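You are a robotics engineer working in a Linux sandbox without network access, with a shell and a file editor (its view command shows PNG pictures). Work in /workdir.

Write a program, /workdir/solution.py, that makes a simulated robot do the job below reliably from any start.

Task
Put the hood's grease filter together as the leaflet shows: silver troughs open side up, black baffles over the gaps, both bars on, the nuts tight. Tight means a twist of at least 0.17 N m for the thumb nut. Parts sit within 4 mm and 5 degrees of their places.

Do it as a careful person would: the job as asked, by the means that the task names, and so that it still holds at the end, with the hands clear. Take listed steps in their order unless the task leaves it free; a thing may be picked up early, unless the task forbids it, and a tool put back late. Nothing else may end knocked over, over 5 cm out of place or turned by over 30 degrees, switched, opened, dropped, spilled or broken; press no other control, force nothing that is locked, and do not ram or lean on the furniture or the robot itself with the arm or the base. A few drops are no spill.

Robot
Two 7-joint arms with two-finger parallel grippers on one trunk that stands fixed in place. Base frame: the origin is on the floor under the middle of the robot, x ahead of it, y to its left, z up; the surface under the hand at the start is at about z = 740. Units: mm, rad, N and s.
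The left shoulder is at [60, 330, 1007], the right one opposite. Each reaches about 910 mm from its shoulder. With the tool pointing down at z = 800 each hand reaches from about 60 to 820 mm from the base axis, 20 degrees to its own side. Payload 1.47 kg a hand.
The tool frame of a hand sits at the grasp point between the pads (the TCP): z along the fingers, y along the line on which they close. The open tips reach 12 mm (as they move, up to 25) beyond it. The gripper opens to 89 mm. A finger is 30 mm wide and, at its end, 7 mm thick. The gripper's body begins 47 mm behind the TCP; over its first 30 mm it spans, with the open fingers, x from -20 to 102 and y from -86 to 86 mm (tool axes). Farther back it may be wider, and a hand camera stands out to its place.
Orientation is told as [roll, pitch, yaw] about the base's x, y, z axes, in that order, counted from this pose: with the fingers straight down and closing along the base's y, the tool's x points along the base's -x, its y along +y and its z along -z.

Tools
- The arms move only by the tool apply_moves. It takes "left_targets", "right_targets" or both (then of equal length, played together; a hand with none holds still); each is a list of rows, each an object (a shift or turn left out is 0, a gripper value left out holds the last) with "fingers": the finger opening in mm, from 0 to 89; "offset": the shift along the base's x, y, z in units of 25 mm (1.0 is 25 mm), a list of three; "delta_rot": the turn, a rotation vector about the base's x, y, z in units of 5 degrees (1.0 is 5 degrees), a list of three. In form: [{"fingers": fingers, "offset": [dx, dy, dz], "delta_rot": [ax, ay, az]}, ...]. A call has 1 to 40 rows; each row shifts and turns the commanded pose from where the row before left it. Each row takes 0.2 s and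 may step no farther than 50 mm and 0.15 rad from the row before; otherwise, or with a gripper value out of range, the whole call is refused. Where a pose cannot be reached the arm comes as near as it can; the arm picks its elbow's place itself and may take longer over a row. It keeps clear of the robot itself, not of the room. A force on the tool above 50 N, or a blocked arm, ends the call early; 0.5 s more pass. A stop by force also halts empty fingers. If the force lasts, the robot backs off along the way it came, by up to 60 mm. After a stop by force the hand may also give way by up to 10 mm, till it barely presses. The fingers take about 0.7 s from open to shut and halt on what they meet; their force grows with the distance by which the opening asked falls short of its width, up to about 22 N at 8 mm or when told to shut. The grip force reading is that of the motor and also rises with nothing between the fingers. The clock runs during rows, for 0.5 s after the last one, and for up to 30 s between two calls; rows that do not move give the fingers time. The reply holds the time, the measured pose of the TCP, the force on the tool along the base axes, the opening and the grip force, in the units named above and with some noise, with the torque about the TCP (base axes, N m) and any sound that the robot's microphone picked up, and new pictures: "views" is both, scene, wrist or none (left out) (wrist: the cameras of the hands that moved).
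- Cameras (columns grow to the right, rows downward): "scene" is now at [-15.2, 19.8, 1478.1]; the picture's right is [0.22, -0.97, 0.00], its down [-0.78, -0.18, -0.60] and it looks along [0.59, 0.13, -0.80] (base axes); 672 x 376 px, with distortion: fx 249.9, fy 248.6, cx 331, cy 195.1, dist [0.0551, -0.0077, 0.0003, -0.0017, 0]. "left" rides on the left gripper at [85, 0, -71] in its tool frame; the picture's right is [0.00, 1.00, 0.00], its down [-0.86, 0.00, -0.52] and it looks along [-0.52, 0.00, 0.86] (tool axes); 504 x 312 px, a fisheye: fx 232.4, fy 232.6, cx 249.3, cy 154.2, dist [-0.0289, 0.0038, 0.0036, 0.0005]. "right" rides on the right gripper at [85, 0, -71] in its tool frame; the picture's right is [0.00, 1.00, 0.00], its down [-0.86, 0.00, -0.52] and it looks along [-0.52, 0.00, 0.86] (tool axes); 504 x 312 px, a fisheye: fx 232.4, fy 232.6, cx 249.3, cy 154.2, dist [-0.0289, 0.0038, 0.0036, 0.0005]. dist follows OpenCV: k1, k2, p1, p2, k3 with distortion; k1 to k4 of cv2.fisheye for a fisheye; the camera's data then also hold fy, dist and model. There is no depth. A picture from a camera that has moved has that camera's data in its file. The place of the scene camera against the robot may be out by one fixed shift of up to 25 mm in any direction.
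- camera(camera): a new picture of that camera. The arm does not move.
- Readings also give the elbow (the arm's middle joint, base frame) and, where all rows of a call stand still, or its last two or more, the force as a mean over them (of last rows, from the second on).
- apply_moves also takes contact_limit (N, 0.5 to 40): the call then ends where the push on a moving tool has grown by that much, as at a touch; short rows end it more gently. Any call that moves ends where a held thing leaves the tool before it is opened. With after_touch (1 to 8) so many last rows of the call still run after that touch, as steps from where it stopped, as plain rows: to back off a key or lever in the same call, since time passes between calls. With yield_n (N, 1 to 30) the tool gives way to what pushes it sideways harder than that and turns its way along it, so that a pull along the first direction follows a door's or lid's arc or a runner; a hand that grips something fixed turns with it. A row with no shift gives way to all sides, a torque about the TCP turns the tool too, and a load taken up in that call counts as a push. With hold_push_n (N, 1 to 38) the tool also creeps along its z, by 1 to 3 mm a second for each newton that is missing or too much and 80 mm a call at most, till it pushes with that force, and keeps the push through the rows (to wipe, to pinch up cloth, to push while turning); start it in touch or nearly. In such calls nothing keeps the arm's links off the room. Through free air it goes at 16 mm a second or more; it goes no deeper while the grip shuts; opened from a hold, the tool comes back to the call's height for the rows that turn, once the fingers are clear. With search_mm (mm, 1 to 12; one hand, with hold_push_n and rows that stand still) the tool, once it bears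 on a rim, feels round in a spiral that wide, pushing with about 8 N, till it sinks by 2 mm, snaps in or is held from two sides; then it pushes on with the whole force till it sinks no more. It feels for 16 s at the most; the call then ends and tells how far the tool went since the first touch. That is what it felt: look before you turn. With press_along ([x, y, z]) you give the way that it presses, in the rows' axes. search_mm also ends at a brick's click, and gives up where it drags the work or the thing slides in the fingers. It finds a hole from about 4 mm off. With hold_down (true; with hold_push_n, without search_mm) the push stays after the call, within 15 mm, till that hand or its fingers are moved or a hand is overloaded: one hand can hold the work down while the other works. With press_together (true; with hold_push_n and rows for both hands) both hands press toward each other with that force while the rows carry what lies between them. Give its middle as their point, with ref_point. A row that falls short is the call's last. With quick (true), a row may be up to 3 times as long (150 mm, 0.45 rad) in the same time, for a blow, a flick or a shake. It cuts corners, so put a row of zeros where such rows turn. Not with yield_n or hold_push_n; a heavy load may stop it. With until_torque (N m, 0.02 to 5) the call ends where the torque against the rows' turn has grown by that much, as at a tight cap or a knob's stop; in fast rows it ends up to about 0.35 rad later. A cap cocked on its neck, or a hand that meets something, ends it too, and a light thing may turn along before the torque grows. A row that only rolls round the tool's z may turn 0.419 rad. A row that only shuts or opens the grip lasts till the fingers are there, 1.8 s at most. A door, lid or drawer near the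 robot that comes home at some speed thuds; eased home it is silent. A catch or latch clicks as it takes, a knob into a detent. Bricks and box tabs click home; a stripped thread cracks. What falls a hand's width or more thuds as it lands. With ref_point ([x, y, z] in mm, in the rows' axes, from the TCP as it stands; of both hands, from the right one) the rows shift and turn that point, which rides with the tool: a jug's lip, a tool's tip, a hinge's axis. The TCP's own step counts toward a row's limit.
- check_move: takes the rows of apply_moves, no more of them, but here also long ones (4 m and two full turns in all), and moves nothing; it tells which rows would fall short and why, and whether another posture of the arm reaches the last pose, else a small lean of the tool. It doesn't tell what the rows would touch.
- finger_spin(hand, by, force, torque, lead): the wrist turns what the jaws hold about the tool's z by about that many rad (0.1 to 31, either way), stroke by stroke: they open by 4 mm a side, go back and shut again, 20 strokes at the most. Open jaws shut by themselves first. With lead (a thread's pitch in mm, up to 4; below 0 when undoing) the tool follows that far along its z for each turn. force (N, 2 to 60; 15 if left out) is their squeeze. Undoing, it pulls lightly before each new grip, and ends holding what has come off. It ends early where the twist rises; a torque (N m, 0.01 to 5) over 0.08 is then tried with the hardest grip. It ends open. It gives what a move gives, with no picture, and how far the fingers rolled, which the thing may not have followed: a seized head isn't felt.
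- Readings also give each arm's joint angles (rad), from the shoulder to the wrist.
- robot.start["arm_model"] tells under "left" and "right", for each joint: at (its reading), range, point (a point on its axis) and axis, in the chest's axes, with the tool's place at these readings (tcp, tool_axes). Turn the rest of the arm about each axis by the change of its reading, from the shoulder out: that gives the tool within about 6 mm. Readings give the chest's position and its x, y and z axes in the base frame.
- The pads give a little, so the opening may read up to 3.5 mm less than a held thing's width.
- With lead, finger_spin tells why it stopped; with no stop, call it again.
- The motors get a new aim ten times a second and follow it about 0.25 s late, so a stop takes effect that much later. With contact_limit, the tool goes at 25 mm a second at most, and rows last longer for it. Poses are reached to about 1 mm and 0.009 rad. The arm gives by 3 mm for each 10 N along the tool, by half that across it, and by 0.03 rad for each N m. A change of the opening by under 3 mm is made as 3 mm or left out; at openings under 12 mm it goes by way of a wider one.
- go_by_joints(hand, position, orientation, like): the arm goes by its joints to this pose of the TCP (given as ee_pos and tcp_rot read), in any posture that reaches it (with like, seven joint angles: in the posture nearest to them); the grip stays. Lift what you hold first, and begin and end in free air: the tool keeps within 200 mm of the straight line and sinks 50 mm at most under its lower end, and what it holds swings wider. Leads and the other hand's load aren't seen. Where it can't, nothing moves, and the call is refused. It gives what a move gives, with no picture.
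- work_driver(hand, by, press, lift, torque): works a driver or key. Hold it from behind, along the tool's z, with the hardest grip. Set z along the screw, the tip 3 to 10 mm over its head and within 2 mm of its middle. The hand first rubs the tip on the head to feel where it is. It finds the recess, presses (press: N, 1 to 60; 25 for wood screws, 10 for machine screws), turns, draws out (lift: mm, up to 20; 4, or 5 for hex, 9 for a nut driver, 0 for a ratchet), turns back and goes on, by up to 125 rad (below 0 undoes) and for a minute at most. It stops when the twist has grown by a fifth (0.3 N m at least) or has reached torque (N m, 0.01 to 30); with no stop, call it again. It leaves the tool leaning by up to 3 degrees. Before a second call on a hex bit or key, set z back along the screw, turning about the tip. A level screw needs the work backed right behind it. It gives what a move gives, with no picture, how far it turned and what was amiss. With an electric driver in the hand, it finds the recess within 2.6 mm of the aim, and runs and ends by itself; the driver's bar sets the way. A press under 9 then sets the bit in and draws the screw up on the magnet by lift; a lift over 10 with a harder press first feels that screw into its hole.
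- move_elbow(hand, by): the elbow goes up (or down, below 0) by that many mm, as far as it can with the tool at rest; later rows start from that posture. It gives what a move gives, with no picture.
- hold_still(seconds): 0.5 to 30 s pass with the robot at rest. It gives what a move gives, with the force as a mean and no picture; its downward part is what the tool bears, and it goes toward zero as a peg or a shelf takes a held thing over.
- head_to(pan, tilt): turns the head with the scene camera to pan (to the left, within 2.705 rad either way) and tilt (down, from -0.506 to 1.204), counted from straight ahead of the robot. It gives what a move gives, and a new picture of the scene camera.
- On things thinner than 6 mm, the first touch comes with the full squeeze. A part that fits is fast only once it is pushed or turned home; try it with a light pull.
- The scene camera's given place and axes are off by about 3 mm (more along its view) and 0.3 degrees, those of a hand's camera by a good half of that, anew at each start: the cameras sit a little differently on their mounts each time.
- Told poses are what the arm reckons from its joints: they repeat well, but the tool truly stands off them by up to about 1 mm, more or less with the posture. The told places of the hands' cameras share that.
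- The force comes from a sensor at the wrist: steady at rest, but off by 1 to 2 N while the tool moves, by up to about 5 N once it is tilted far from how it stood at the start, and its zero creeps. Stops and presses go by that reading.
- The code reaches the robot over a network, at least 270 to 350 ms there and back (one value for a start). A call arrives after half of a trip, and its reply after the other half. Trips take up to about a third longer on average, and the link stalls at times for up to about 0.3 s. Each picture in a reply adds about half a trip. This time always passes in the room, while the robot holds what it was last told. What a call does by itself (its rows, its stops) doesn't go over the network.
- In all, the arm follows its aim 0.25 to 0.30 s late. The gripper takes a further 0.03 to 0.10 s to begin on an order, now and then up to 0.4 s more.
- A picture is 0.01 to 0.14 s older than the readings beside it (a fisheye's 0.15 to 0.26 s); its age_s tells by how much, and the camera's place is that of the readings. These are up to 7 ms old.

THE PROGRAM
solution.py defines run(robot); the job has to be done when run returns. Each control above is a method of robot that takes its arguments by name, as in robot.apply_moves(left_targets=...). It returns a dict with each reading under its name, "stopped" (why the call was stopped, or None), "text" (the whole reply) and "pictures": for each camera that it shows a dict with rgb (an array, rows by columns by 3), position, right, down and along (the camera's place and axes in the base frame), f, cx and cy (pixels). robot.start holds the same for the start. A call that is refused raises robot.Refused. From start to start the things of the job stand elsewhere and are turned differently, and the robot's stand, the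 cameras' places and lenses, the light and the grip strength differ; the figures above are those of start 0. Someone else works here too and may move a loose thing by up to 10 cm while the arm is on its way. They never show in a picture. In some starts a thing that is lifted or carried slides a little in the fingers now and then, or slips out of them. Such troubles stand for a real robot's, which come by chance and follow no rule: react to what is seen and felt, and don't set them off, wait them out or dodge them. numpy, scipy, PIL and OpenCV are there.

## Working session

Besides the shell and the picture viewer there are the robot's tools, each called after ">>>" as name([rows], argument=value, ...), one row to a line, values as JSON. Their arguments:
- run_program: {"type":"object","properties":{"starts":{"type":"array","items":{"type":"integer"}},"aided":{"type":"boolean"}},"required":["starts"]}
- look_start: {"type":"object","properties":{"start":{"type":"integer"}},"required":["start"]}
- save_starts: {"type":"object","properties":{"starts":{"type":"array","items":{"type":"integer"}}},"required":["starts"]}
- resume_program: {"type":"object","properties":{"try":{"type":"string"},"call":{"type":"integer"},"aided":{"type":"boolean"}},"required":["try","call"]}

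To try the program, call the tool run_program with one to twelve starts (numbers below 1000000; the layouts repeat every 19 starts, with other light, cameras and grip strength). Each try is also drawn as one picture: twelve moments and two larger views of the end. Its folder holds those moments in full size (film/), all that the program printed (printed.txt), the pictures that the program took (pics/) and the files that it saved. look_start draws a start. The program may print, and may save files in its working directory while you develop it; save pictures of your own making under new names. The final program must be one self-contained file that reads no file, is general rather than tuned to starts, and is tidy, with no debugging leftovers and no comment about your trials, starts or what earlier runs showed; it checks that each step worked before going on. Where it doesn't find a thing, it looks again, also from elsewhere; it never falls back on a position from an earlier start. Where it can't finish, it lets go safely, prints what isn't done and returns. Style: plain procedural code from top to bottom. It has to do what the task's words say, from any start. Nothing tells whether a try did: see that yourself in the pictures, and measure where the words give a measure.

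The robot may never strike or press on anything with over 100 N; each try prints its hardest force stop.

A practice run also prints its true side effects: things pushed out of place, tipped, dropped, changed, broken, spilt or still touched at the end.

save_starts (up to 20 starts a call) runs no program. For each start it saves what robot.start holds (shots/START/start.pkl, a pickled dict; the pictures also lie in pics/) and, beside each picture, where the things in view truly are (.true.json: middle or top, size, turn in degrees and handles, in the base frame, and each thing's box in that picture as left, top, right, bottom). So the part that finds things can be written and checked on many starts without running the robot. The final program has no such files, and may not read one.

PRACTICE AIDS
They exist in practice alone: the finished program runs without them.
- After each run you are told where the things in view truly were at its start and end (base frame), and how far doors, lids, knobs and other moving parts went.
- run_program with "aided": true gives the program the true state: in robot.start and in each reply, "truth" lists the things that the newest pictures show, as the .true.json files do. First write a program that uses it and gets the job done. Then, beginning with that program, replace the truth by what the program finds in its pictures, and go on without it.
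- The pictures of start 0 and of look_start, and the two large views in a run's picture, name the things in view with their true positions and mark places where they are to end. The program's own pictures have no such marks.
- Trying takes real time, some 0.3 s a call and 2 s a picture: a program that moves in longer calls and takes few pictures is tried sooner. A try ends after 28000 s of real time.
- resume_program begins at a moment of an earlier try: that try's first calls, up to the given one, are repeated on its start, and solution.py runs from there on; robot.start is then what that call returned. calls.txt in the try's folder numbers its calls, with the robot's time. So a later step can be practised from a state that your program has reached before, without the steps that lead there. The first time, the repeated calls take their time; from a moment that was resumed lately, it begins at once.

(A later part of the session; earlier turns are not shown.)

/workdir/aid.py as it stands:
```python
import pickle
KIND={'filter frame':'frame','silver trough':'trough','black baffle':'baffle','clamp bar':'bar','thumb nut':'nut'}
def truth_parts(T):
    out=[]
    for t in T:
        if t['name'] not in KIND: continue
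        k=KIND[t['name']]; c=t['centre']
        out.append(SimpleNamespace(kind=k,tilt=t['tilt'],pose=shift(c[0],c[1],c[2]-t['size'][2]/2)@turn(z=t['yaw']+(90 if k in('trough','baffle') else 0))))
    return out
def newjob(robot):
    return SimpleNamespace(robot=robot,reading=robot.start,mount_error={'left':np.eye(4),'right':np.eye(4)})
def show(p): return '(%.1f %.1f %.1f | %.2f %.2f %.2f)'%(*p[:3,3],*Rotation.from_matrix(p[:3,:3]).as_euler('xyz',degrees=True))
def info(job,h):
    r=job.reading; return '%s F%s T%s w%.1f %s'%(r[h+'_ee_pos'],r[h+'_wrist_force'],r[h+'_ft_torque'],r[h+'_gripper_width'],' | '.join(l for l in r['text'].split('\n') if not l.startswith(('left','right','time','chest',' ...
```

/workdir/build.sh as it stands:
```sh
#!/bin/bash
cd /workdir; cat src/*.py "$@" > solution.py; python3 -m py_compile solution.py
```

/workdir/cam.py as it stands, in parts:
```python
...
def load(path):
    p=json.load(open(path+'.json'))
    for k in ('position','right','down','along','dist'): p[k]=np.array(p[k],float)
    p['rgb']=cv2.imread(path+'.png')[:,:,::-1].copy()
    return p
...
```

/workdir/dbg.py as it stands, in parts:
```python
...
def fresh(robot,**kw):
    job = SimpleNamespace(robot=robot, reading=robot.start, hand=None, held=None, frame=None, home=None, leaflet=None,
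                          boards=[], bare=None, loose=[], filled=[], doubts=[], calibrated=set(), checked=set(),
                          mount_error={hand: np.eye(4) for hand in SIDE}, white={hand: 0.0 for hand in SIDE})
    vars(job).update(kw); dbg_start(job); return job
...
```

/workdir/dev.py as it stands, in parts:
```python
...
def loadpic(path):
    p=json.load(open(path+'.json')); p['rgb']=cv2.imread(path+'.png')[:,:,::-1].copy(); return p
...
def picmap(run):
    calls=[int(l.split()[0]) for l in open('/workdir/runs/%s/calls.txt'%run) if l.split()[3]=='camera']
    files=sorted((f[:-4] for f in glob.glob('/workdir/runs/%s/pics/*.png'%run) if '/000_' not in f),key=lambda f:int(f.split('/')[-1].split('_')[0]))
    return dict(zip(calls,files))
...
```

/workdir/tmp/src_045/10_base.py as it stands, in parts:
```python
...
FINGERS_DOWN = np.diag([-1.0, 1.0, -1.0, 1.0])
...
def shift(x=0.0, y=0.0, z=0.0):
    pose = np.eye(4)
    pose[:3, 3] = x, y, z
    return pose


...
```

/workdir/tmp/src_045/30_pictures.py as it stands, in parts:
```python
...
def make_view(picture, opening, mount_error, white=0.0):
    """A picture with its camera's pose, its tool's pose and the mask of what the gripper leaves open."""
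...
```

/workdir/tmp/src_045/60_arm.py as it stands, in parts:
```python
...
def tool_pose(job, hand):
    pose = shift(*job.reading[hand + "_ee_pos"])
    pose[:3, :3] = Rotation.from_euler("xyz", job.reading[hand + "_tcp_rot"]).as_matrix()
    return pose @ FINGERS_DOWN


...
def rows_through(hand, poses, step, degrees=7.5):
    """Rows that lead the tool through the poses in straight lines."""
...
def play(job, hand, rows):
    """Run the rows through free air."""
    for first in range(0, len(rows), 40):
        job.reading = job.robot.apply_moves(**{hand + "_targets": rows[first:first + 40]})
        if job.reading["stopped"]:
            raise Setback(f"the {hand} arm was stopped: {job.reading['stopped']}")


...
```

>>> run_program(starts=[507,512,513,514,515,516,517,518,519,520,521,522])

```text
start 507: the program ran to its end; ended at 1725 s after 634 calls; force stops 0; side effects: none; picture: runs/045_start507/film.png
truly, at the start (base frame, mm): filter frame middle [613.0, 25.0, 759.0], turned 179.0 degrees; silver trough middle [485.0, 275.0, 756.0], turned -2.0 degrees; silver trough middle [545.0, 274.0, 756.0], turned -2.0 degrees; silver trough middle [605.0, 272.0, 756.0], turned -2.0 degrees; silver trough middle [665.0, 270.0, 756.0], turned -2.0 degrees; silver trough middle [725.0, 269.0, 756.0], turned -2.0 degrees; black baffle middle [550.0, -232.0, 755.0], turned -3.0 degrees; black baffle middle [610.0, -235.0, 755.0], turned -3.0 degrees; black baffle middle [670.0, -238.0, 755.0], turned -3.0 degrees; black baffle middle [730.0, -242.0, 755.0], turned -3.0 degrees; clamp bar middle [613.0, 410.0, 759.0], turned -2.0 degrees; clamp bar middle [607.0, -373.0, 759.0], turned -3.0 degrees; thumb nut middle [500.0, -295.0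, 755.0], turned 100.0 degrees; thumb nut middle [787.0, -205.0, 750.0], turned 80.0 degrees; thumb nut middle [453.0, -128.0, 751.0], turned -104.0 degrees; thumb nut middle [460.0, -201.0, 755.0], turned 123.0 degrees
truly, at the end (base frame, mm): filter frame middle [608.0, 25.0, 759.0], turned 179.0 degrees; silver trough middle [703.0, 23.0, 752.0], turned -1.0 degrees; silver trough middle [656.0, 23.0, 752.0], turned -1.0 degrees; silver trough middle [608.0, 25.0, 752.0], turned -1.0 degrees; silver trough middle [560.0, 26.0, 752.0], turned -1.0 degrees; silver trough middle [512.0, 27.0, 752.0], turned -1.0 degrees; black baffle middle [681.0, 24.0, 757.0], turned -1.0 degrees; black baffle middle [632.0, 25.0, 757.0], turned -1.0 degrees; black baffle middle [584.0, 26.0, 757.0], turned -1.0 degrees; black baffle middle [536.0, 27.0, 757.0], turned -1.0 degrees; clamp bar middle [610.0, 110.0, 775.0], turned -1.0 degrees; clamp bar middle [606.0, -60.0, 775.0], turned -1.0 degrees; thumb nut middle [483.0, -57.0, 777.0], turned 167.0 degrees; thumb nut middle [487.0, 113.0, 777.0], turned 68.0 degrees; thumb nut middle [733.0, 107.0, 777.0], turned -84.0 degrees; thumb nut middle [729.0, -63.0, 777.0], turned 131.0 degrees
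Setback: the trough is no longer where it was
The filter is assembled and its nuts are tight.

start 512: the program ran to its end; ended at 1585 s after 521 calls; force stops 0; side effects: none; picture: runs/045_start512/film.png
truly, at the start (base frame, mm): filter frame middle [590.0, 40.0, 759.0], turned -90.0 degrees; silver trough middle [492.0, 302.0, 756.0], turned 2.0 degrees; silver trough middle [552.0, 305.0, 756.0], turned 2.0 degrees; silver trough middle [612.0, 307.0, 756.0], turned 2.0 degrees; silver trough middle [672.0, 310.0, 756.0], turned 2.0 degrees; silver trough middle [732.0, 312.0, 756.0], turned 2.0 degrees; black baffle middle [553.0, -222.0, 755.0], turned -3.0 degrees; black baffle middle [613.0, -226.0, 755.0], turned -3.0 degrees; black baffle middle [673.0, -229.0, 755.0], turned -3.0 degrees; black baffle middle [733.0, -233.0, 755.0], turned -3.0 degrees; clamp bar middle [611.0, 445.0, 759.0], turned 2.0 degrees; clamp bar middle [610.0, -364.0, 759.0], turned -3.0 degrees; thumb nut middle [448.0, -144.0, 752.0], turned 91.0 degrees; thumb nut middle [467.0, -266.0, 755.0], turned -161.0 degrees; thumb nut middle [493.0, -316.0, 755.0], turned -5.0 degrees; thumb nut middle [446.0, -188.0, 752.0], turned -98.0 degrees
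truly, at the end (base frame, mm): filter frame middle [584.0, 34.0, 759.0], turned -89.0 degrees; silver trough middle [583.0, 130.0, 752.0], turned 91.0 degrees; silver trough middle [583.0, 82.0, 752.0], turned 91.0 degrees; silver trough middle [584.0, 35.0, 752.0], turned 91.0 degrees; silver trough middle [584.0, -14.0, 752.0], turned 91.0 degrees; silver trough middle [586.0, -62.0, 752.0], turned 91.0 degrees; black baffle middle [585.0, -38.0, 757.0], turned -89.0 degrees; black baffle middle [585.0, 10.0, 757.0], turned -89.0 degrees; black baffle middle [584.0, 58.0, 757.0], turned -89.0 degrees; black baffle middle [583.0, 106.0, 757.0], turned -89.0 degrees; clamp bar middle [668.0, 35.0, 775.0], turned -89.0 degrees; clamp bar middle [498.0, 33.0, 775.0], turned 91.0 degrees; thumb nut middle [667.0, 158.0, 777.0], turned 2.0 degrees; thumb nut middle [670.0, -88.0, 777.0], turned -65.0 degrees; thumb nut middle [500.0, -90.0, 777.0], turned 77.0 degrees; thumb nut middle [497.0, 156.0, 777.0], turned -41.0 degrees
The filter is assembled and its nuts are tight.

start 513: the program ran to its end; ended at 1914 s after 667 calls; force stops 0; side effects: none; picture: runs/045_start513/film.png
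truly, at the start (base frame, mm): filter frame middle [611.0, 87.0, 759.0], turned 93.0 degrees; silver trough middle [544.0, 354.0, 756.0], turned 1.0 degrees; silver trough middle [854.0, 432.0, 748.0], turned 177.0 degrees; silver trough middle [664.0, 357.0, 756.0], turned 1.0 degrees; silver trough middle [724.0, 358.0, 756.0], turned 1.0 degrees; silver trough middle [784.0, 359.0, 756.0], turned 1.0 degrees; black baffle middle [608.0, -185.0, 755.0], turned 2.0 degrees; black baffle middle [668.0, -183.0, 755.0], turned 2.0 degrees; black baffle middle [728.0, -181.0, 755.0], turned 2.0 degrees; black baffle middle [788.0, -180.0, 755.0], turned 2.0 degrees; clamp bar middle [666.0, 495.0, 759.0], turned 1.0 degrees; clamp bar middle [678.0, -321.0, 759.0], turned 2.0 degrees; thumb nut middle [559.0, -99.0, 755.0], turned 116.0 degrees; thumb nut middle [505.0, -157.0, 751.0], turned 136.0 degrees; thumb nut middle [543.0, -236.0, 755.0], turned 80.0 degrees; thumb nut middle [509.0, -322.0, 749.0], turned 71.0 degrees
truly, at the end (base frame, mm): filter frame middle [602.0, 88.0, 759.0], turned 94.0 degrees; silver trough middle [597.0, 184.0, 752.0], turned 94.0 degrees; silver trough middle [609.0, -8.0, 752.0], turned 93.0 degrees; silver trough middle [599.0, 136.0, 752.0], turned 94.0 degrees; silver trough middle [603.0, 88.0, 752.0], turned 94.0 degrees; silver trough middle [606.0, 40.0, 752.0], turned 93.0 degrees; black baffle middle [606.0, 15.0, 757.0], turned -87.0 degrees; black baffle middle [604.0, 63.0, 757.0], turned -86.0 degrees; black baffle middle [598.0, 159.0, 757.0], turned 94.0 degrees; black baffle middle [602.0, 111.0, 757.0], turned 94.0 degrees; clamp bar middle [688.0, 93.0, 775.0], turned -86.0 degrees; clamp bar middle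 [518.0, 83.0, 775.0], turned 94.0 degrees; thumb nut middle [510.0, 205.0, 777.0], turned 59.0 degrees; thumb nut middle [680.0, 216.0, 777.0], turned -155.0 degrees; thumb nut middle [525.0, -40.0, 777.0], turned 57.0 degrees; thumb nut middle [695.0, -30.0, 777.0], turned 111.0 degrees
The filter is assembled and its nuts are tight.

start 514: the program ran to its end; ended at 1705 s after 606 calls; force stops 0; side effects: none; picture: runs/045_start514/film.png
truly, at the start (base frame, mm): filter frame middle [581.0, 11.0, 759.0], turned 10.0 degrees; silver trough middle [458.0, 247.0, 755.0], turned -146.0 degrees; silver trough middle [565.0, 265.0, 756.0], turned 0.0 degrees; silver trough middle [625.0, 265.0, 756.0], turned 0.0 degrees; silver trough middle [685.0, 265.0, 756.0], turned 0.0 degrees; silver trough middle [745.0, 265.0, 756.0], turned 0.0 degrees; black baffle middle [565.0, -240.0, 755.0], turned -176.0 degrees; black baffle middle [615.0, -283.0, 755.0], turned 1.0 degrees; black baffle middle [673.0, -243.0, 755.0], turned -174.0 degrees; black baffle middle [735.0, -279.0, 755.0], turned 1.0 degrees; clamp bar middle [630.0, 403.0, 759.0], turned 0.0 degrees; clamp bar middle [623.0, -420.0, 759.0], turned 1.0 degrees; thumb nut middle [678.0, -370.0, 755.0], turned -179.0 degrees; thumb nut middle [494.0, -261.0, 755.0], turned -89.0 degrees; thumb nut middle [446.0, -259.0, 752.0], turned -86.0 degrees; thumb nut middle [478.0, -354.0, 755.0], turned -174.0 degrees
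truly, at the end (base frame, mm): filter frame middle [576.0, 12.0, 759.0], turned 10.0 degrees; silver trough middle [671.0, 29.0, 752.0], turned -170.0 degrees; silver trough middle [624.0, 20.0, 752.0], turned 10.0 degrees; silver trough middle [576.0, 12.0, 752.0], turned 10.0 degrees; silver trough middle [529.0, 3.0, 752.0], turned 10.0 degrees; silver trough middle [482.0, -5.0, 752.0], turned 10.0 degrees; black baffle middle [647.0, 25.0, 757.0], turned -170.0 degrees; black baffle middle [601.0, 17.0, 757.0], turned 10.0 degrees; black baffle middle [554.0, 8.0, 757.0], turned -170.0 degrees; black baffle middle [506.0, 0.0, 757.0], turned 10.0 degrees; clamp bar middle [562.0, 96.0, 775.0], turned 10.0 degrees; clamp bar middle [591.0, -72.0, 775.0], turned 10.0 degrees; thumb nut middle [440.0, 74.0, 777.0], turned -160.0 degrees; thumb nut middle [712.0, -50.0, 777.0], turned -84.0 degrees; thumb nut middle [682.0, 117.0, 777.0], turned 139.0 degrees; thumb nut middle [470.0, -93.0, 777.0], turned -169.0 degrees
Setback: the fingers did not get hold of the nut
The filter is assembled and its nuts are tight.

start 515: the program ran to its end; ended at 3007 s after 1266 calls; force stops 0; side effects: none; picture: runs/045_start515/film.png
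truly, at the start (base frame, mm): filter frame middle [655.0, 10.0, 759.0], turned 163.0 degrees; silver trough middle [525.0, 279.0, 756.0], turned -1.0 degrees; silver trough middle [585.0, 278.0, 756.0], turned -1.0 degrees; silver trough middle [645.0, 278.0, 756.0], turned -1.0 degrees; silver trough middle [705.0, 277.0, 756.0], turned -1.0 degrees; silver trough middle [765.0, 276.0, 756.0], turned -1.0 degrees; black baffle middle [602.0, -258.0, 755.0], turned 1.0 degrees; black baffle middle [662.0, -257.0, 755.0], turned 1.0 degrees; black baffle middle [736.0, -235.0, 755.0], turned -177.0 degrees; black baffle middle [782.0, -254.0, 755.0], turned 1.0 degrees; clamp bar middle [728.0, 405.0, 759.0], turned 176.0 degrees; clamp bar middle [522.0, -387.0, 759.0], turned 0.0 degrees; thumb nut middle [546.0, -171.0, 755.0], turned -15.0 degrees; thumb nut middle [507.0, -165.0, 755.0], turned -149.0 degrees; thumb nut middle [507.0, -228.0, 755.0], turned -93.0 degrees; thumb nut middle [539.0, -276.0, 755.0], turned -32.0 degrees
truly, at the end (base frame, mm): filter frame middle [568.0, 34.0, 759.0], turned 164.0 degrees; silver trough middle [660.0, 8.0, 752.0], turned -16.0 degrees; silver trough middle [614.0, 21.0, 752.0], turned -17.0 degrees; silver trough middle [568.0, 35.0, 752.0], turned -16.0 degrees; silver trough middle [521.0, 48.0, 752.0], turned -16.0 degrees; silver trough middle [476.0, 62.0, 752.0], turned -17.0 degrees; black baffle middle [638.0, 14.0, 757.0], turned -17.0 degrees; black baffle middle [592.0, 28.0, 757.0], turned -16.0 degrees; black baffle middle [546.0, 42.0, 757.0], turned 164.0 degrees; black baffle middle [499.0, 56.0, 757.0], turned -16.0 degrees; clamp bar middle [593.0, 116.0, 775.0], turned 164.0 degrees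; clamp bar middle [545.0, -47.0, 775.0], turned -16.0 degrees; thumb nut middle [474.0, 151.0, 777.0], turned -11.0 degrees; thumb nut middle [286.0, -231.0, 753.0], turned 26.0 degrees; thumb nut middle [662.0, -82.0, 777.0], turned -10.0 degrees; thumb nut middle [426.0, -12.0, 777.0], turned -78.0 degrees
Setback: the trough is no longer where it was
Setback: the right arm was stopped: stopped in row 5 (right hand): the held thing left the tool; the commanded pose is now the measured one
Setback: the right arm was stopped: stopped in row 5 (right hand): the held thing left the tool; the commanded pose is now the measured one
Setback: the nut is not where it was seen
Setback: the nut is not where it was seen
Setback: the nut is not where it was seen
Setback: the nut is not where it was seen
Setback: the nut is not where it was seen
Setback: the nut is not where it was seen
Setback: the nut is not where it was seen
Setback: the nut is not where it was seen
Setback: the nut is not where it was seen
Setback: the nut is not where it was seen
Setback: the nut is not where it was seen
Setback: the nut is not where it was seen
Setback: the nut is not where it was seen
Setback: the nut is not where it was seen
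Setback: the nut is not where it was seen
Setback: the nut is not where it was seen
Setback: the nut is not where it was seen
Setback: the nut is not where it was seen
Setback: the nut is not where it was seen
Setback: the nut is not where it was seen
Setback: the nut is not where it was seen
Not fitted: 1 x nut
The frame stands 90 mm from where it was found.

start 516: the program ran to its end; ended at 2100 s after 734 calls; force stops 0; side effects: none; picture: runs/045_start516/film.png
truly, at the start (base frame, mm): filter frame middle [682.0, 91.0, 759.0], turned -84.0 degrees; silver trough middle [605.0, 365.0, 756.0], turned 0.0 degrees; silver trough middle [665.0, 365.0, 756.0], turned 0.0 degrees; silver trough middle [725.0, 365.0, 756.0], turned 0.0 degrees; silver trough middle [785.0, 365.0, 756.0], turned 0.0 degrees; silver trough middle [851.0, 442.0, 756.0], turned 15.0 degrees; black baffle middle [646.0, -183.0, 755.0], turned 0.0 degrees; black baffle middle [706.0, -182.0, 755.0], turned 0.0 degrees; black baffle middle [766.0, -182.0, 755.0], turned 0.0 degrees; black baffle middle [826.0, -181.0, 755.0], turned 0.0 degrees; clamp bar middle [627.0, 510.0, 759.0], turned -175.0 degrees; clamp bar middle [770.0, -323.0, 759.0], turned 175.0 degrees; thumb nut middle [586.0, -103.0, 755.0], turned -90.0 degrees; thumb nut middle [897.0, -230.0, 747.0], turned 94.0 degrees; thumb nut middle [573.0, -190.0, 755.0], turned -46.0 degrees; thumb nut middle [587.0, -268.0, 755.0], turned -90.0 degrees
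truly, at the end (base frame, mm): filter frame middle [679.0, 94.0, 759.0], turned -83.0 degrees; silver trough middle [666.0, 189.0, 752.0], turned 98.0 degrees; silver trough middle [672.0, 142.0, 752.0], turned 97.0 degrees; silver trough middle [679.0, 94.0, 752.0], turned 98.0 degrees; silver trough middle [685.0, 46.0, 752.0], turned 98.0 degrees; silver trough middle [691.0, -2.0, 752.0], turned 97.0 degrees; black baffle middle [688.0, 21.0, 757.0], turned -83.0 degrees; black baffle middle [682.0, 68.0, 757.0], turned -82.0 degrees; black baffle middle [676.0, 117.0, 757.0], turned -82.0 degrees; black baffle middle [670.0, 165.0, 757.0], turned 98.0 degrees; clamp bar middle [764.0, 106.0, 775.0], turned 97.0 degrees; clamp bar middle [596.0, 82.0, 775.0], turned -83.0 degrees; thumb nut middle [579.0, 205.0, 777.0], turned 10.0 degrees; thumb nut middle [748.0, 227.0, 777.0], turned 67.0 degrees; thumb nut middle [611.0, -39.0, 777.0], turned -24.0 degrees; thumb nut middle [780.0, -17.0, 777.0], turned -7.0 degrees
Setback: the trough is not where it was seen
Setback: no room is known to set the baffle down
The filter is assembled and its nuts are tight.

start 517: the program ran to its end; ended at 1795 s after 639 calls; force stops 0; side effects: none; picture: runs/045_start517/film.png
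truly, at the start (base frame, mm): filter frame middle [629.0, 41.0, 759.0], turned -170.0 degrees; silver trough middle [502.0, 320.0, 756.0], turned -1.0 degrees; silver trough middle [562.0, 320.0, 756.0], turned -1.0 degrees; silver trough middle [622.0, 319.0, 756.0], turned -1.0 degrees; silver trough middle [797.0, 377.0, 753.0], turned 2.0 degrees; silver trough middle [742.0, 318.0, 756.0], turned -1.0 degrees; black baffle middle [538.0, -240.0, 755.0], turned 8.0 degrees; black baffle middle [597.0, -232.0, 755.0], turned 8.0 degrees; black baffle middle [657.0, -224.0, 755.0], turned 8.0 degrees; black baffle middle [725.0, -217.0, 755.0], turned -176.0 degrees; clamp bar middle [628.0, 457.0, 759.0], turned -1.0 degrees; clamp bar middle [621.0, -368.0, 759.0], turned 8.0 degrees; thumb nut middle [459.0, -180.0, 755.0], turned -30.0 degrees; thumb nut middle [475.0, -223.0, 755.0], turned -82.0 degrees; thumb nut middle [494.0, -283.0, 755.0], turned -165.0 degrees; thumb nut middle [453.0, -372.0, 751.0], turned 11.0 degrees
truly, at the end (base frame, mm): filter frame middle [625.0, 36.0, 759.0], turned -170.0 degrees; silver trough middle [719.0, 54.0, 752.0], turned 11.0 degrees; silver trough middle [672.0, 44.0, 752.0], turned 10.0 degrees; silver trough middle [624.0, 35.0, 752.0], turned 10.0 degrees; silver trough middle [531.0, 18.0, 752.0], turned 10.0 degrees; silver trough middle [577.0, 27.0, 752.0], turned 10.0 degrees; black baffle middle [695.0, 49.0, 757.0], turned 10.0 degrees; black baffle middle [648.0, 41.0, 757.0], turned 11.0 degrees; black baffle middle [601.0, 32.0, 757.0], turned 10.0 degrees; black baffle middle [553.0, 23.0, 757.0], turned -170.0 degrees; clamp bar middle [609.0, 119.0, 775.0], turned 10.0 degrees; clamp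 bar middle [640.0, -47.0, 775.0], turned 10.0 degrees; thumb nut middle [761.0, -25.0, 777.0], turned 68.0 degrees; thumb nut middle [519.0, -70.0, 777.0], turned -107.0 degrees; thumb nut middle [489.0, 97.0, 777.0], turned -55.0 degrees; thumb nut middle [730.0, 142.0, 777.0], turned -21.0 degrees
Setback: the bar is no longer where it was
The filter is assembled and its nuts are tight.

start 518: the program ran to its end; ended at 1701 s after 625 calls; force stops 0; side effects: none; picture: runs/045_start518/film.png
truly, at the start (base frame, mm): filter frame middle [572.0, 91.0, 759.0], turned -90.0 degrees; silver trough middle [486.0, 375.0, 756.0], turned -3.0 degrees; silver trough middle [546.0, 372.0, 756.0], turned -3.0 degrees; silver trough middle [605.0, 368.0, 756.0], turned -3.0 degrees; silver trough middle [665.0, 365.0, 756.0], turned -3.0 degrees; silver trough middle [742.0, 373.0, 756.0], turned -10.0 degrees; black baffle middle [552.0, -172.0, 755.0], turned -3.0 degrees; black baffle middle [611.0, -175.0, 755.0], turned -3.0 degrees; black baffle middle [671.0, -178.0, 755.0], turned -3.0 degrees; black baffle middle [731.0, -182.0, 755.0], turned -3.0 degrees; clamp bar middle [618.0, 506.0, 759.0], turned -3.0 degrees; clamp bar middle [609.0, -313.0, 759.0], turned -3.0 degrees; thumb nut middle [447.0, -74.0, 752.0], turned -98.0 degrees; thumb nut middle [462.0, -142.0, 755.0], turned -8.0 degrees; thumb nut middle [490.0, -198.0, 755.0], turned -93.0 degrees; thumb nut middle [509.0, -96.0, 755.0], turned 141.0 degrees
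truly, at the end (base frame, mm): filter frame middle [570.0, 90.0, 759.0], turned -90.0 degrees; silver trough middle [569.0, 186.0, 752.0], turned 90.0 degrees; silver trough middle [570.0, 138.0, 752.0], turned 90.0 degrees; silver trough middle [570.0, 90.0, 752.0], turned 90.0 degrees; silver trough middle [570.0, 42.0, 752.0], turned 91.0 degrees; silver trough middle [571.0, -6.0, 752.0], turned 90.0 degrees; black baffle middle [570.0, 17.0, 757.0], turned -90.0 degrees; black baffle middle [571.0, 65.0, 757.0], turned -90.0 degrees; black baffle middle [570.0, 113.0, 757.0], turned -90.0 degrees; black baffle middle [570.0, 161.0, 757.0], turned 90.0 degrees; clamp bar middle [655.0, 90.0, 775.0], turned -90.0 degrees; clamp bar middle [485.0, 90.0, 775.0], turned 90.0 degrees; thumb nut middle [485.0, 212.0, 777.0], turned 83.0 degrees; thumb nut middle [656.0, -32.0, 777.0], turned 74.0 degrees; thumb nut middle [486.0, -34.0, 777.0], turned -29.0 degrees; thumb nut middle [655.0, 214.0, 777.0], turned 41.0 degrees
Setback: the left arm was stopped: stopped in row 13 (left hand): the held thing left the tool; the commanded pose is now the measured one
Setback: the right arm was stopped: stopped in row 4 (right hand): the held thing left the tool; the commanded pose is now the measured one
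The filter is assembled and its nuts are tight.

start 519: the program ran to its end; ended at 1688 s after 569 calls; force stops 0; side effects: none; picture: runs/045_start519/film.png
truly, at the start (base frame, mm): filter frame middle [591.0, 38.0, 759.0], turned -91.0 degrees; silver trough middle [488.0, 308.0, 756.0], turned 3.0 degrees; silver trough middle [548.0, 311.0, 756.0], turned 3.0 degrees; silver trough middle [608.0, 314.0, 756.0], turned 3.0 degrees; silver trough middle [667.0, 317.0, 756.0], turned 3.0 degrees; silver trough middle [727.0, 320.0, 756.0], turned 3.0 degrees; black baffle middle [551.0, -235.0, 755.0], turned 5.0 degrees; black baffle middle [611.0, -230.0, 755.0], turned 5.0 degrees; black baffle middle [671.0, -225.0, 755.0], turned 5.0 degrees; black baffle middle [731.0, -221.0, 755.0], turned 5.0 degrees; clamp bar middle [606.0, 452.0, 759.0], turned 3.0 degrees; clamp bar middle [627.0, -367.0, 759.0], turned 5.0 degrees; thumb nut middle [460.0, -143.0, 755.0], turned -66.0 degrees; thumb nut middle [460.0, -199.0, 755.0], turned -37.0 degrees; thumb nut middle [445.0, -270.0, 752.0], turned 92.0 degrees; thumb nut middle [456.0, -323.0, 751.0], turned 84.0 degrees
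truly, at the end (base frame, mm): filter frame middle [589.0, 44.0, 759.0], turned -90.0 degrees; silver trough middle [589.0, 139.0, 752.0], turned 90.0 degrees; silver trough middle [589.0, 91.0, 752.0], turned 90.0 degrees; silver trough middle [589.0, 44.0, 752.0], turned 90.0 degrees; silver trough middle [589.0, -4.0, 752.0], turned 90.0 degrees; silver trough middle [589.0, -52.0, 752.0], turned 90.0 degrees; black baffle middle [589.0, -28.0, 757.0], turned -90.0 degrees; black baffle middle [589.0, 20.0, 757.0], turned -90.0 degrees; black baffle middle [589.0, 67.0, 757.0], turned -90.0 degrees; black baffle middle [589.0, 116.0, 757.0], turned -90.0 degrees; clamp bar middle [673.0, 44.0, 775.0], turned -90.0 degrees; clamp bar middle [503.0, 43.0, 775.0], turned 90.0 degrees; thumb nut middle [504.0, -80.0, 777.0], turned -121.0 degrees; thumb nut middle [674.0, -79.0, 777.0], turned 15.0 degrees; thumb nut middle [503.0, 166.0, 777.0], turned 53.0 degrees; thumb nut middle [673.0, 167.0, 777.0], turned -8.0 degrees
Setback: the fingers met something on their way to the nut
The filter is assembled and its nuts are tight.

start 520: the program ran to its end; ended at 1750 s after 653 calls; force stops 0; side effects: none; picture: runs/045_start520/film.png
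truly, at the start (base frame, mm): filter frame middle [589.0, 57.0, 759.0], turned -175.0 degrees; silver trough middle [485.0, 293.0, 756.0], turned -177.0 degrees; silver trough middle [557.0, 323.0, 756.0], turned 3.0 degrees; silver trough middle [617.0, 327.0, 756.0], turned 3.0 degrees; silver trough middle [677.0, 330.0, 756.0], turned 3.0 degrees; silver trough middle [737.0, 333.0, 756.0], turned 3.0 degrees; black baffle middle [565.0, -235.0, 755.0], turned 0.0 degrees; black baffle middle [625.0, -235.0, 755.0], turned 0.0 degrees; black baffle middle [685.0, -235.0, 755.0], turned 0.0 degrees; black baffle middle [745.0, -235.0, 755.0], turned 0.0 degrees; clamp bar middle [638.0, 461.0, 759.0], turned 7.0 degrees; clamp bar middle [524.0, -370.0, 759.0], turned -1.0 degrees; thumb nut middle [476.0, -137.0, 755.0], turned 47.0 degrees; thumb nut middle [461.0, -320.0, 749.0], turned -136.0 degrees; thumb nut middle [746.0, -374.0, 755.0], turned 134.0 degrees; thumb nut middle [505.0, -320.0, 755.0], turned -90.0 degrees
truly, at the end (base frame, mm): filter frame middle [584.0, 57.0, 759.0], turned -174.0 degrees; silver trough middle [679.0, 67.0, 752.0], turned -174.0 degrees; silver trough middle [632.0, 62.0, 752.0], turned 6.0 degrees; silver trough middle [584.0, 57.0, 752.0], turned 6.0 degrees; silver trough middle [536.0, 51.0, 752.0], turned 6.0 degrees; silver trough middle [489.0, 47.0, 752.0], turned 6.0 degrees; black baffle middle [656.0, 65.0, 757.0], turned 6.0 degrees; black baffle middle [610.0, 60.0, 757.0], turned 6.0 degrees; black baffle middle [561.0, 55.0, 757.0], turned 6.0 degrees; black baffle middle [513.0, 50.0, 757.0], turned -174.0 degrees; clamp bar middle [576.0, 141.0, 775.0], turned 6.0 degrees; clamp bar middle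 [593.0, -27.0, 775.0], turned 6.0 degrees; thumb nut middle [470.0, -40.0, 777.0], turned 95.0 degrees; thumb nut middle [698.0, 154.0, 777.0], turned -141.0 degrees; thumb nut middle [453.0, 129.0, 777.0], turned 130.0 degrees; thumb nut middle [715.0, -15.0, 777.0], turned -144.0 degrees
Setback: a trough does not sit in its place
Setback: the nut is not where it was seen
The filter is assembled and its nuts are tight.

start 521: the program ran to its end; ended at 960 s after 564 calls; force stops 0; side effects: filter nut2 is still touched; picture: runs/045_start521/film.png
truly, at the start (base frame, mm): filter frame middle [582.0, 44.0, 759.0], turned -7.0 degrees; silver trough middle [454.0, 329.0, 752.0], turned 0.0 degrees; silver trough middle [550.0, 286.0, 756.0], turned 3.0 degrees; silver trough middle [625.0, 315.0, 756.0], turned 0.0 degrees; silver trough middle [685.0, 315.0, 756.0], turned 0.0 degrees; silver trough middle [765.0, 265.0, 756.0], turned 176.0 degrees; black baffle middle [565.0, -235.0, 755.0], turned 0.0 degrees; black baffle middle [625.0, -235.0, 755.0], turned 0.0 degrees; black baffle middle [685.0, -235.0, 755.0], turned 0.0 degrees; black baffle middle [745.0, -235.0, 755.0], turned 0.0 degrees; clamp bar middle [630.0, 453.0, 759.0], turned 0.0 degrees; clamp bar middle [630.0, -373.0, 759.0], turned 0.0 degrees; thumb nut middle [459.0, -120.0, 747.0], turned -118.0 degrees; thumb nut middle [473.0, -230.0, 755.0], turned -126.0 degrees; thumb nut middle [463.0, -293.0, 751.0], turned 168.0 degrees; thumb nut middle [509.0, -156.0, 755.0], turned 57.0 degrees
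truly, at the end (base frame, mm): filter frame middle [585.0, 46.0, 759.0], turned -7.0 degrees; silver trough middle [680.0, 34.0, 752.0], turned -7.0 degrees; silver trough middle [633.0, 39.0, 752.0], turned -7.0 degrees; silver trough middle [586.0, 45.0, 752.0], turned -7.0 degrees; silver trough middle [537.0, 51.0, 752.0], turned -7.0 degrees; silver trough middle [490.0, 58.0, 752.0], turned -7.0 degrees; black baffle middle [608.0, 44.0, 757.0], turned -7.0 degrees; black baffle middle [563.0, 48.0, 757.0], turned -7.0 degrees; black baffle middle [515.0, 54.0, 757.0], turned -7.0 degrees; black baffle middle [658.0, 38.0, 757.0], turned 173.0 degrees; clamp bar middle [596.0, 130.0, 775.0], turned -7.0 degrees; clamp bar middle [576.0, -39.0, 775.0], turned -7.0 degrees; thumb nut middle [459.0, -120.0, 747.0], turned -118.0 degrees; thumb nut middle [473.0, -231.0, 755.0], turned -126.0 degrees; thumb nut middle [399.0, -397.0, 978.0], turned -149.0 degrees; thumb nut middle [509.0, -156.0, 755.0], turned 57.0 degrees
Setback: it found no way there; nothing moved
Setback: it found no way there; nothing moved
Setback: it found no way there; nothing moved
Setback: it found no way there; nothing moved
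Setback: it found no way there; nothing moved
Setback: it found no way there; nothing moved
Setback: it found no way there; nothing moved
Setback: it found no way there; nothing moved
Setback: it found no way there; nothing moved
Setback: it found no way there; nothing moved
Setback: it found no way there; nothing moved
Setback: it found no way there; nothing moved
Setback: it found no way there; nothing moved
Setback: it found no way there; nothing moved
Setback: it found no way there; nothing moved
Setback: it found no way there; nothing moved
Setback: it found no way there; nothing moved
Setback: it found no way there; nothing moved
Setback: it found no way there; nothing moved
Setback: it found no way there; nothing moved
Setback: it found no way there; nothing moved
Setback: it found no way there; nothing moved
Setback: it found no way there; nothing moved
Setback: it found no way there; nothing moved
Setback: it found no way there; nothing moved
Setback: it found no way there; nothing moved
Setback: it found no way there; nothing moved
Not fitted: 4 x nut

start 522: the program ran to its end; ended at 1696 s after 606 calls; force stops 0; side effects: none; picture: runs/045_start522/film.png
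truly, at the start (base frame, mm): filter frame middle [608.0, -64.0, 759.0], turned -92.0 degrees; silver trough middle [470.0, 208.0, 756.0], turned 4.0 degrees; silver trough middle [530.0, 213.0, 756.0], turned 4.0 degrees; silver trough middle [590.0, 217.0, 756.0], turned 4.0 degrees; silver trough middle [649.0, 222.0, 756.0], turned 4.0 degrees; silver trough middle [709.0, 227.0, 756.0], turned 4.0 degrees; black baffle middle [557.0, -328.0, 755.0], turned -3.0 degrees; black baffle middle [617.0, -331.0, 755.0], turned -3.0 degrees; black baffle middle [677.0, -334.0, 755.0], turned -3.0 degrees; black baffle middle [737.0, -337.0, 755.0], turned -3.0 degrees; clamp bar middle [646.0, 353.0, 759.0], turned -1.0 degrees; clamp bar middle [615.0, -469.0, 759.0], turned -3.0 degrees; thumb nut middle [485.0, -234.0, 755.0], turned 10.0 degrees; thumb nut middle [444.0, -288.0, 752.0], turned -84.0 degrees; thumb nut middle [517.0, -307.0, 755.0], turned -92.0 degrees; thumb nut middle [493.0, -410.0, 755.0], turned -93.0 degrees
truly, at the end (base frame, mm): filter frame middle [604.0, -64.0, 759.0], turned -92.0 degrees; silver trough middle [606.0, -16.0, 752.0], turned 88.0 degrees; silver trough middle [607.0, 32.0, 752.0], turned 88.0 degrees; silver trough middle [604.0, -64.0, 752.0], turned 88.0 degrees; silver trough middle [601.0, -160.0, 752.0], turned -92.0 degrees; silver trough middle [603.0, -112.0, 752.0], turned -92.0 degrees; black baffle middle [603.0, -137.0, 757.0], turned 88.0 degrees; black baffle middle [604.0, -88.0, 757.0], turned -92.0 degrees; black baffle middle [606.0, -41.0, 757.0], turned -92.0 degrees; black baffle middle [606.0, 9.0, 757.0], turned -92.0 degrees; clamp bar middle [519.0, -62.0, 775.0], turned -92.0 degrees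; clamp bar middle [690.0, -66.0, 775.0], turned 88.0 degrees; thumb nut middle [686.0, -190.0, 777.0], turned 27.0 degrees; thumb nut middle [693.0, 56.0, 777.0], turned -9.0 degrees; thumb nut middle [523.0, 61.0, 777.0], turned -42.0 degrees; thumb nut middle [516.0, -185.0, 777.0], turned -75.0 degrees
Setback: the fingers did not get hold of the trough
The filter is assembled and its nuts are tight.
```

```bash
cd /workdir
sed -n 395,440p runs/045_start521/calls.txt | awk '{printf "%s %s %s | ",$1,$2,$4}'; echo; python3 - <<'E'
exec(open('dev.py').read())
pm=picmap('045_start521'); ks=sorted(pm)[-6:]
for k in ks:
    v=make_view(loadpic(pm[k]),89,np.eye(4)); print(k,pm[k][-9:],show(v.tool@FINGERS_DOWN))
print(json.load(open(pm[ks[-1]]+'.json')).keys())
pm=picmap('045_start515'); ks=sorted(pm)[-40:]
for k in ks:
    v=make_view(loadpic(pm[k]),89,np.eye(4))
    if v.tool[2,3]<900: print(k,pm[k][-9:],show(v.tool@FINGERS_DOWN))
E
```

```text
395 689.2 apply_moves | 396 689.5 camera | 397 691.1 check_move | 398 696.1 apply_moves | 399 696.4 camera | 400 698.2 apply_moves | 401 700.7 apply_moves | 402 702.3 apply_moves | 403 704.7 apply_moves | 404 706.5 apply_moves | 405 709.4 apply_moves | 406 714.0 apply_moves | 407 714.8 check_move | 408 715.0 check_move | 409 719.2 apply_moves | 410 723.4 apply_moves | 411 724.1 check_move | 412 724.4 check_move | 413 728.6 apply_moves | 414 732.8 apply_moves | 415 733.6 check_move | 416 733.9 check_move | 417 738.0 apply_moves | 418 742.3 apply_moves | 419 743.1 check_move | 420 743.4 check_move | 421 747.5 apply_moves | 422 751.7 apply_moves | 423 752.5 check_move | 424 752.8 check_move | 425 756.9 apply_moves | 426 761.2 apply_moves | 427 761.9 check_move | 428 762.2 check_move | 429 766.3 apply_moves | 430 770.6 apply_moves | 431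 771.3 check_move | 432 771.6 check_move | 433 775.8 apply_moves | 434 780.0 apply_moves | 435 780.7 check_move | 436 781.0 check_move | 437 785.3 apply_moves | 438 789.5 apply_moves | 439 790.3 check_move | 440 790.5 check_move | 
386 /432_left (610.7 -0.4 862.1 | 0.05 -0.03 173.58)
388 /434_left (521.3 98.5 859.2 | 0.06 -0.03 173.59)
392 439_right (459.8 -278.9 838.3 | 0.12 -0.06 110.00)
394 441_right (451.7 -300.4 837.2 | -0.13 -0.03 -149.73)
396 443_right (473.8 -304.3 837.2 | -0.11 0.01 -50.29)
399 446_right (429.4 -295.9 829.1 | 0.13 24.67 -178.26)
dict_keys(['position', 'right', 'down', 'along', 'f', 'cx', 'cy', 'fy', 'dist', 'model', 'age_s'])
1174 246_right (672.1 -91.2 855.9 | -0.20 -0.18 -50.03)
1199 1271_left (467.1 141.9 855.8 | 0.16 0.10 -110.31)
1201 1273_left (459.0 163.2 856.0 | 0.16 0.17 149.98)
1203 1275_left (480.6 165.8 856.3 | -0.09 -0.20 50.18)
1230 1302_left (422.4 -24.2 855.6 | -0.18 -0.08 -109.60)
1232 1304_left (415.5 -3.9 856.0 | 0.11 -0.09 149.55)
1234 1306_left (437.8 -0.1 855.6 | 0.15 -0.07 50.43)
1259 332_right (658.7 -67.8 856.3 | -0.17 0.37 110.00)
1261 334_right (651.3 -90.3 855.2 | 0.09 0.17 -149.74)
1263 336_right (675.5 -94.0 855.1 | -0.13 -0.18 -50.09)
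```

View /workdir/runs/045_start521/film.png

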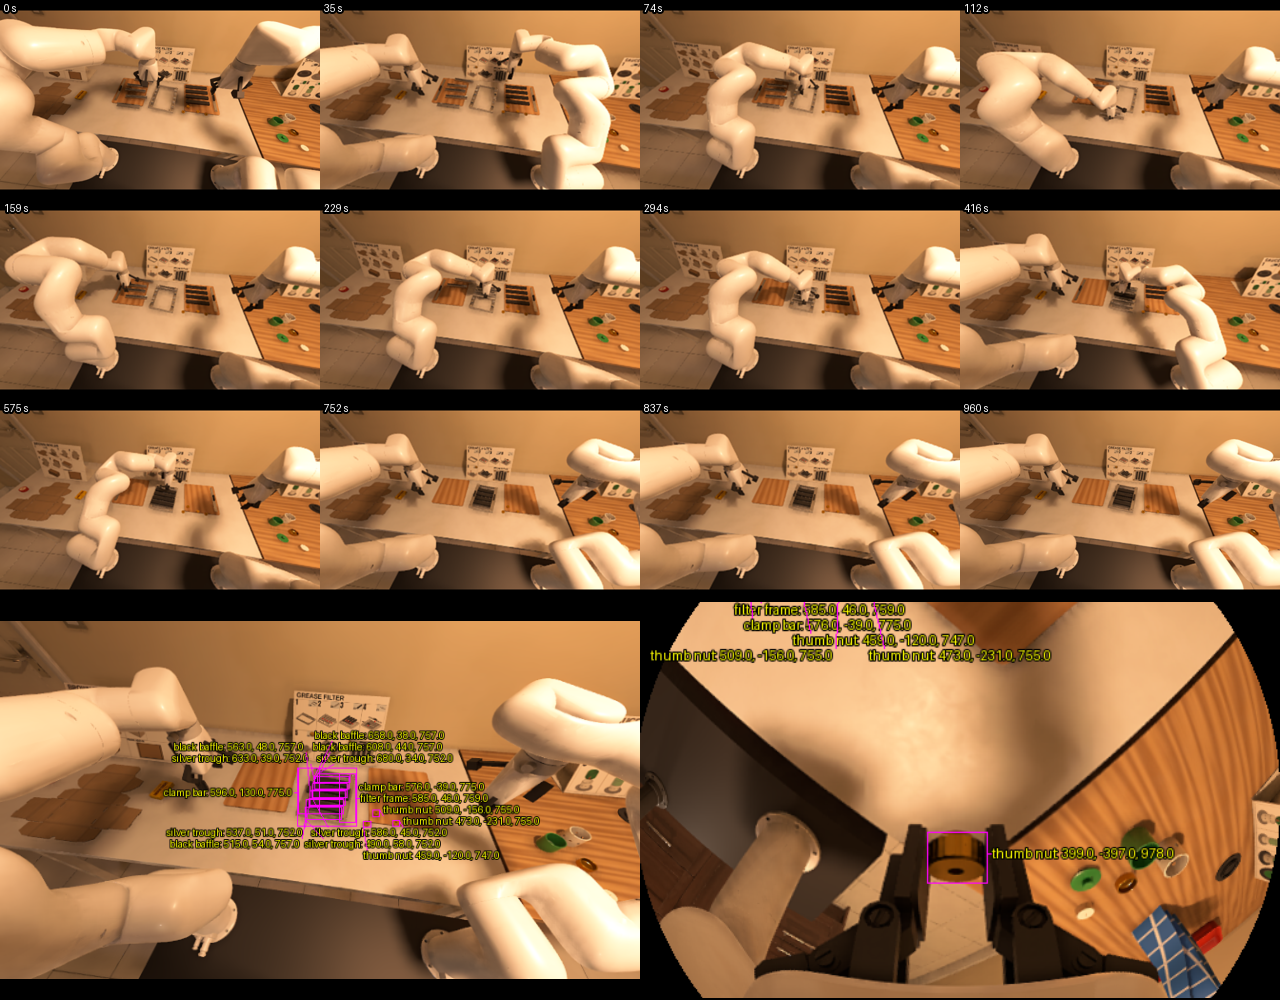

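```bash
cd /workdir; cat > exp22.py <<'E'
def run(robot):
    job=fresh(robot); h='right'; job.hand=h
    P=lambda t: print(t,job.reading[h+'_ee_pos'],job.reading[h+'_tcp_rot'],job.reading[h+'_joint angles'],job.reading[h+'_elbow'])
    P('start')
    goal=shift(429.4,-295.9,829.1); goal[:3,:3]=Rotation.from_euler('xyz',(0.13,24.67,-178.26),degrees=True).as_matrix(); goal=goal@FINGERS_DOWN
    rows=rows_through(h,[tool_pose(job,h),goal],30)
    for k in range(0,len(rows),4): play(job,h,rows[k:k+4]); P(k)
E
./build.sh aid.py dbg.py exp22.py; python3 - <<'E'
import pickle,glob
d=pickle.load(open(sorted(glob.glob('shots/*/start.pkl'))[0],'rb')); print(d['arm_model']['right']); print([k for k in d])
E
grep -h "HOME\|REFUSED\|BENT\|SHORT" runs/04[0-3]*/log.txt runs/039*/log.txt | cut -c1-150 | head -20
```

```text
{'at': [1.12748, -0.53843, -0.63582, 2.13524, -0.31102, 1.46014, -2.54417], 'range': [[-3.05433, 3.05433], [-2.02458, 2.05949], [-3.05433, 3.05433], [-0.05236, 3.15905], [-3.05433, 3.05433], [-1.65806, 3.10669], [-3.05433, 3.05433]], 'point': [[60.0, -330.0, 0.0], [60.0, -330.0, 0.0], [-4.4, -465.7, 251.6], [39.3, -446.3, 273.2], [340.7, -269.7, 308.6], [340.7, -269.7, 308.6], [403.4, -226.8, 211.6]], 'axis': [[0.0, 0.0, 1.0], [-0.9033, 0.429, 0.0], [-0.22, -0.4632, 0.8585], [-0.508, 0.8057, 0.3045], [0.8213, 0.5597, -0.1108], [-0.5631, 0.8264, 0.0004], [-0.0005, 0.0001, -1.0]], 'slides': [False, False, False, False, False, False, False], 'tcp': [403.4, -226.8, 61.8], 'tool_axes': [[-1.0, -0.0008, 0.0005], [-0.0008, 1.0, 0.0001], [-0.0005, 0.0001, -1.0]]}
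['stopped', 'text', 'time', 'left_ee_pos', 'left_tcp_rot', 'left_wrist_force', 'left_ft_torque', 'left_gripper_width', 'left_finger_force', 'left_joint angles', 'left_elbow', 'right_ee_pos', 'right_tcp_rot', 'right_wrist_force', 'right_ft_torque', 'right_gripper_width', 'right_finger_force', 'right_joint angles', 'right_elbow', 'chest position', 'chest axes', 'head pan, tilt', 'pictures', 'arm_model']
 501   950    HOME [1.986, -0.335, -1.864, 3.033, 0.382, -0.855, -0.429] [443.1, -322.9, 828.9] F[-0.2, 0.4, 0.3] T[-0.02, 0.06, -0.05] w24.4 
   0   444    HOME [0.391, 0.698, -0.124, 1.471, 0.091, 0.979, -0.513] [663.4, 146.7, 824.3] F[-0.2, -0.5, -0.2] T[0.04, -0.02, 0.01] w55.1 
```

>>> resume_program(try="045_start521", call=396)

```text
start 521: the program ran to its end; ended at 699 s after 6 calls; force stops 0; side effects: none; picture: runs/046_start521/film.png
truly, at the start (base frame, mm): filter frame middle [582.0, 44.0, 759.0], turned -7.0 degrees; silver trough middle [454.0, 329.0, 752.0], turned 0.0 degrees; silver trough middle [550.0, 286.0, 756.0], turned 3.0 degrees; silver trough middle [625.0, 315.0, 756.0], turned 0.0 degrees; silver trough middle [685.0, 315.0, 756.0], turned 0.0 degrees; silver trough middle [765.0, 265.0, 756.0], turned 176.0 degrees; black baffle middle [565.0, -235.0, 755.0], turned 0.0 degrees; black baffle middle [625.0, -235.0, 755.0], turned 0.0 degrees; black baffle middle [685.0, -235.0, 755.0], turned 0.0 degrees; black baffle middle [745.0, -235.0, 755.0], turned 0.0 degrees; clamp bar middle [630.0, 453.0, 759.0], turned 0.0 degrees; clamp bar middle [630.0, -373.0, 759.0], turned 0.0 degrees; thumb nut middle [459.0, -120.0, 747.0], turned -118.0 degrees; thumb nut middle [473.0, -230.0, 755.0], turned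 -126.0 degrees; thumb nut middle [463.0, -293.0, 751.0], turned 168.0 degrees; thumb nut middle [509.0, -156.0, 755.0], turned 57.0 degrees
truly, at the end (base frame, mm): filter frame middle [585.0, 46.0, 759.0], turned -7.0 degrees; silver trough middle [680.0, 34.0, 752.0], turned -7.0 degrees; silver trough middle [633.0, 39.0, 752.0], turned -7.0 degrees; silver trough middle [586.0, 45.0, 752.0], turned -7.0 degrees; silver trough middle [537.0, 51.0, 752.0], turned -7.0 degrees; silver trough middle [490.0, 58.0, 752.0], turned -7.0 degrees; black baffle middle [608.0, 44.0, 757.0], turned -7.0 degrees; black baffle middle [563.0, 48.0, 757.0], turned -7.0 degrees; black baffle middle [515.0, 54.0, 757.0], turned -7.0 degrees; black baffle middle [658.0, 38.0, 757.0], turned 173.0 degrees; clamp bar middle [596.0, 130.0, 775.0], turned -7.0 degrees; clamp bar middle [576.0, -39.0, 775.0], turned -7.0 degrees; thumb nut middle [459.0, -120.0, 747.0], turned -118.0 degrees; thumb nut middle [473.0, -230.0, 755.0], turned -126.0 degrees; thumb nut middle [463.0, -293.0, 751.0], turned 168.0 degrees; thumb nut middle [509.0, -156.0, 755.0], turned 57.0 degrees
start [473.7, -303.8, 836.9] [-0.002, 0.0, -0.878] [-0.26, 0.03, 0.323, 2.423, -0.016, 0.693, -2.189] [121.2, -328.9, 1298.1]
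0 [464.7, -302.2, 835.2] [0.082, -0.022, -1.305] [-0.25, -0.04, 0.323, 2.536, 0.01, 0.559, -1.772] [101.0, -323.1, 1301.9]
4 [457.1, -301.0, 834.1] [0.159, 0.028, -1.728] [-0.257, -0.098, 0.339, 2.63, 0.049, 0.442, -1.368] [85.0, -318.0, 1303.0]
8 [448.8, -298.7, 832.1] [0.202, 0.138, -2.142] [-0.368, -0.155, 0.485, 2.728, 0.157, 0.309, -1.011] [69.0, -306.9, 1304.0]
12 [439.6, -298.0, 830.8] [0.175, 0.279, -2.557] [-0.367, -0.201, 0.531, 2.82, 0.297, 0.178, -0.672] [55.9, -300.1, 1303.0]
16 [431.5, -296.2, 829.1] [0.047, 0.412, -2.998] [-0.288, -0.215, 0.534, 2.896, 0.525, 0.031, -0.398] [50.0, -298.9, 1303.0]
20 [429.5, -295.6, 828.5] [0.003, 0.433, -3.107] [-0.253, -0.208, 0.522, 2.908, 0.592, -0.007, -0.342] [51.0, -301.2, 1302.9]
```

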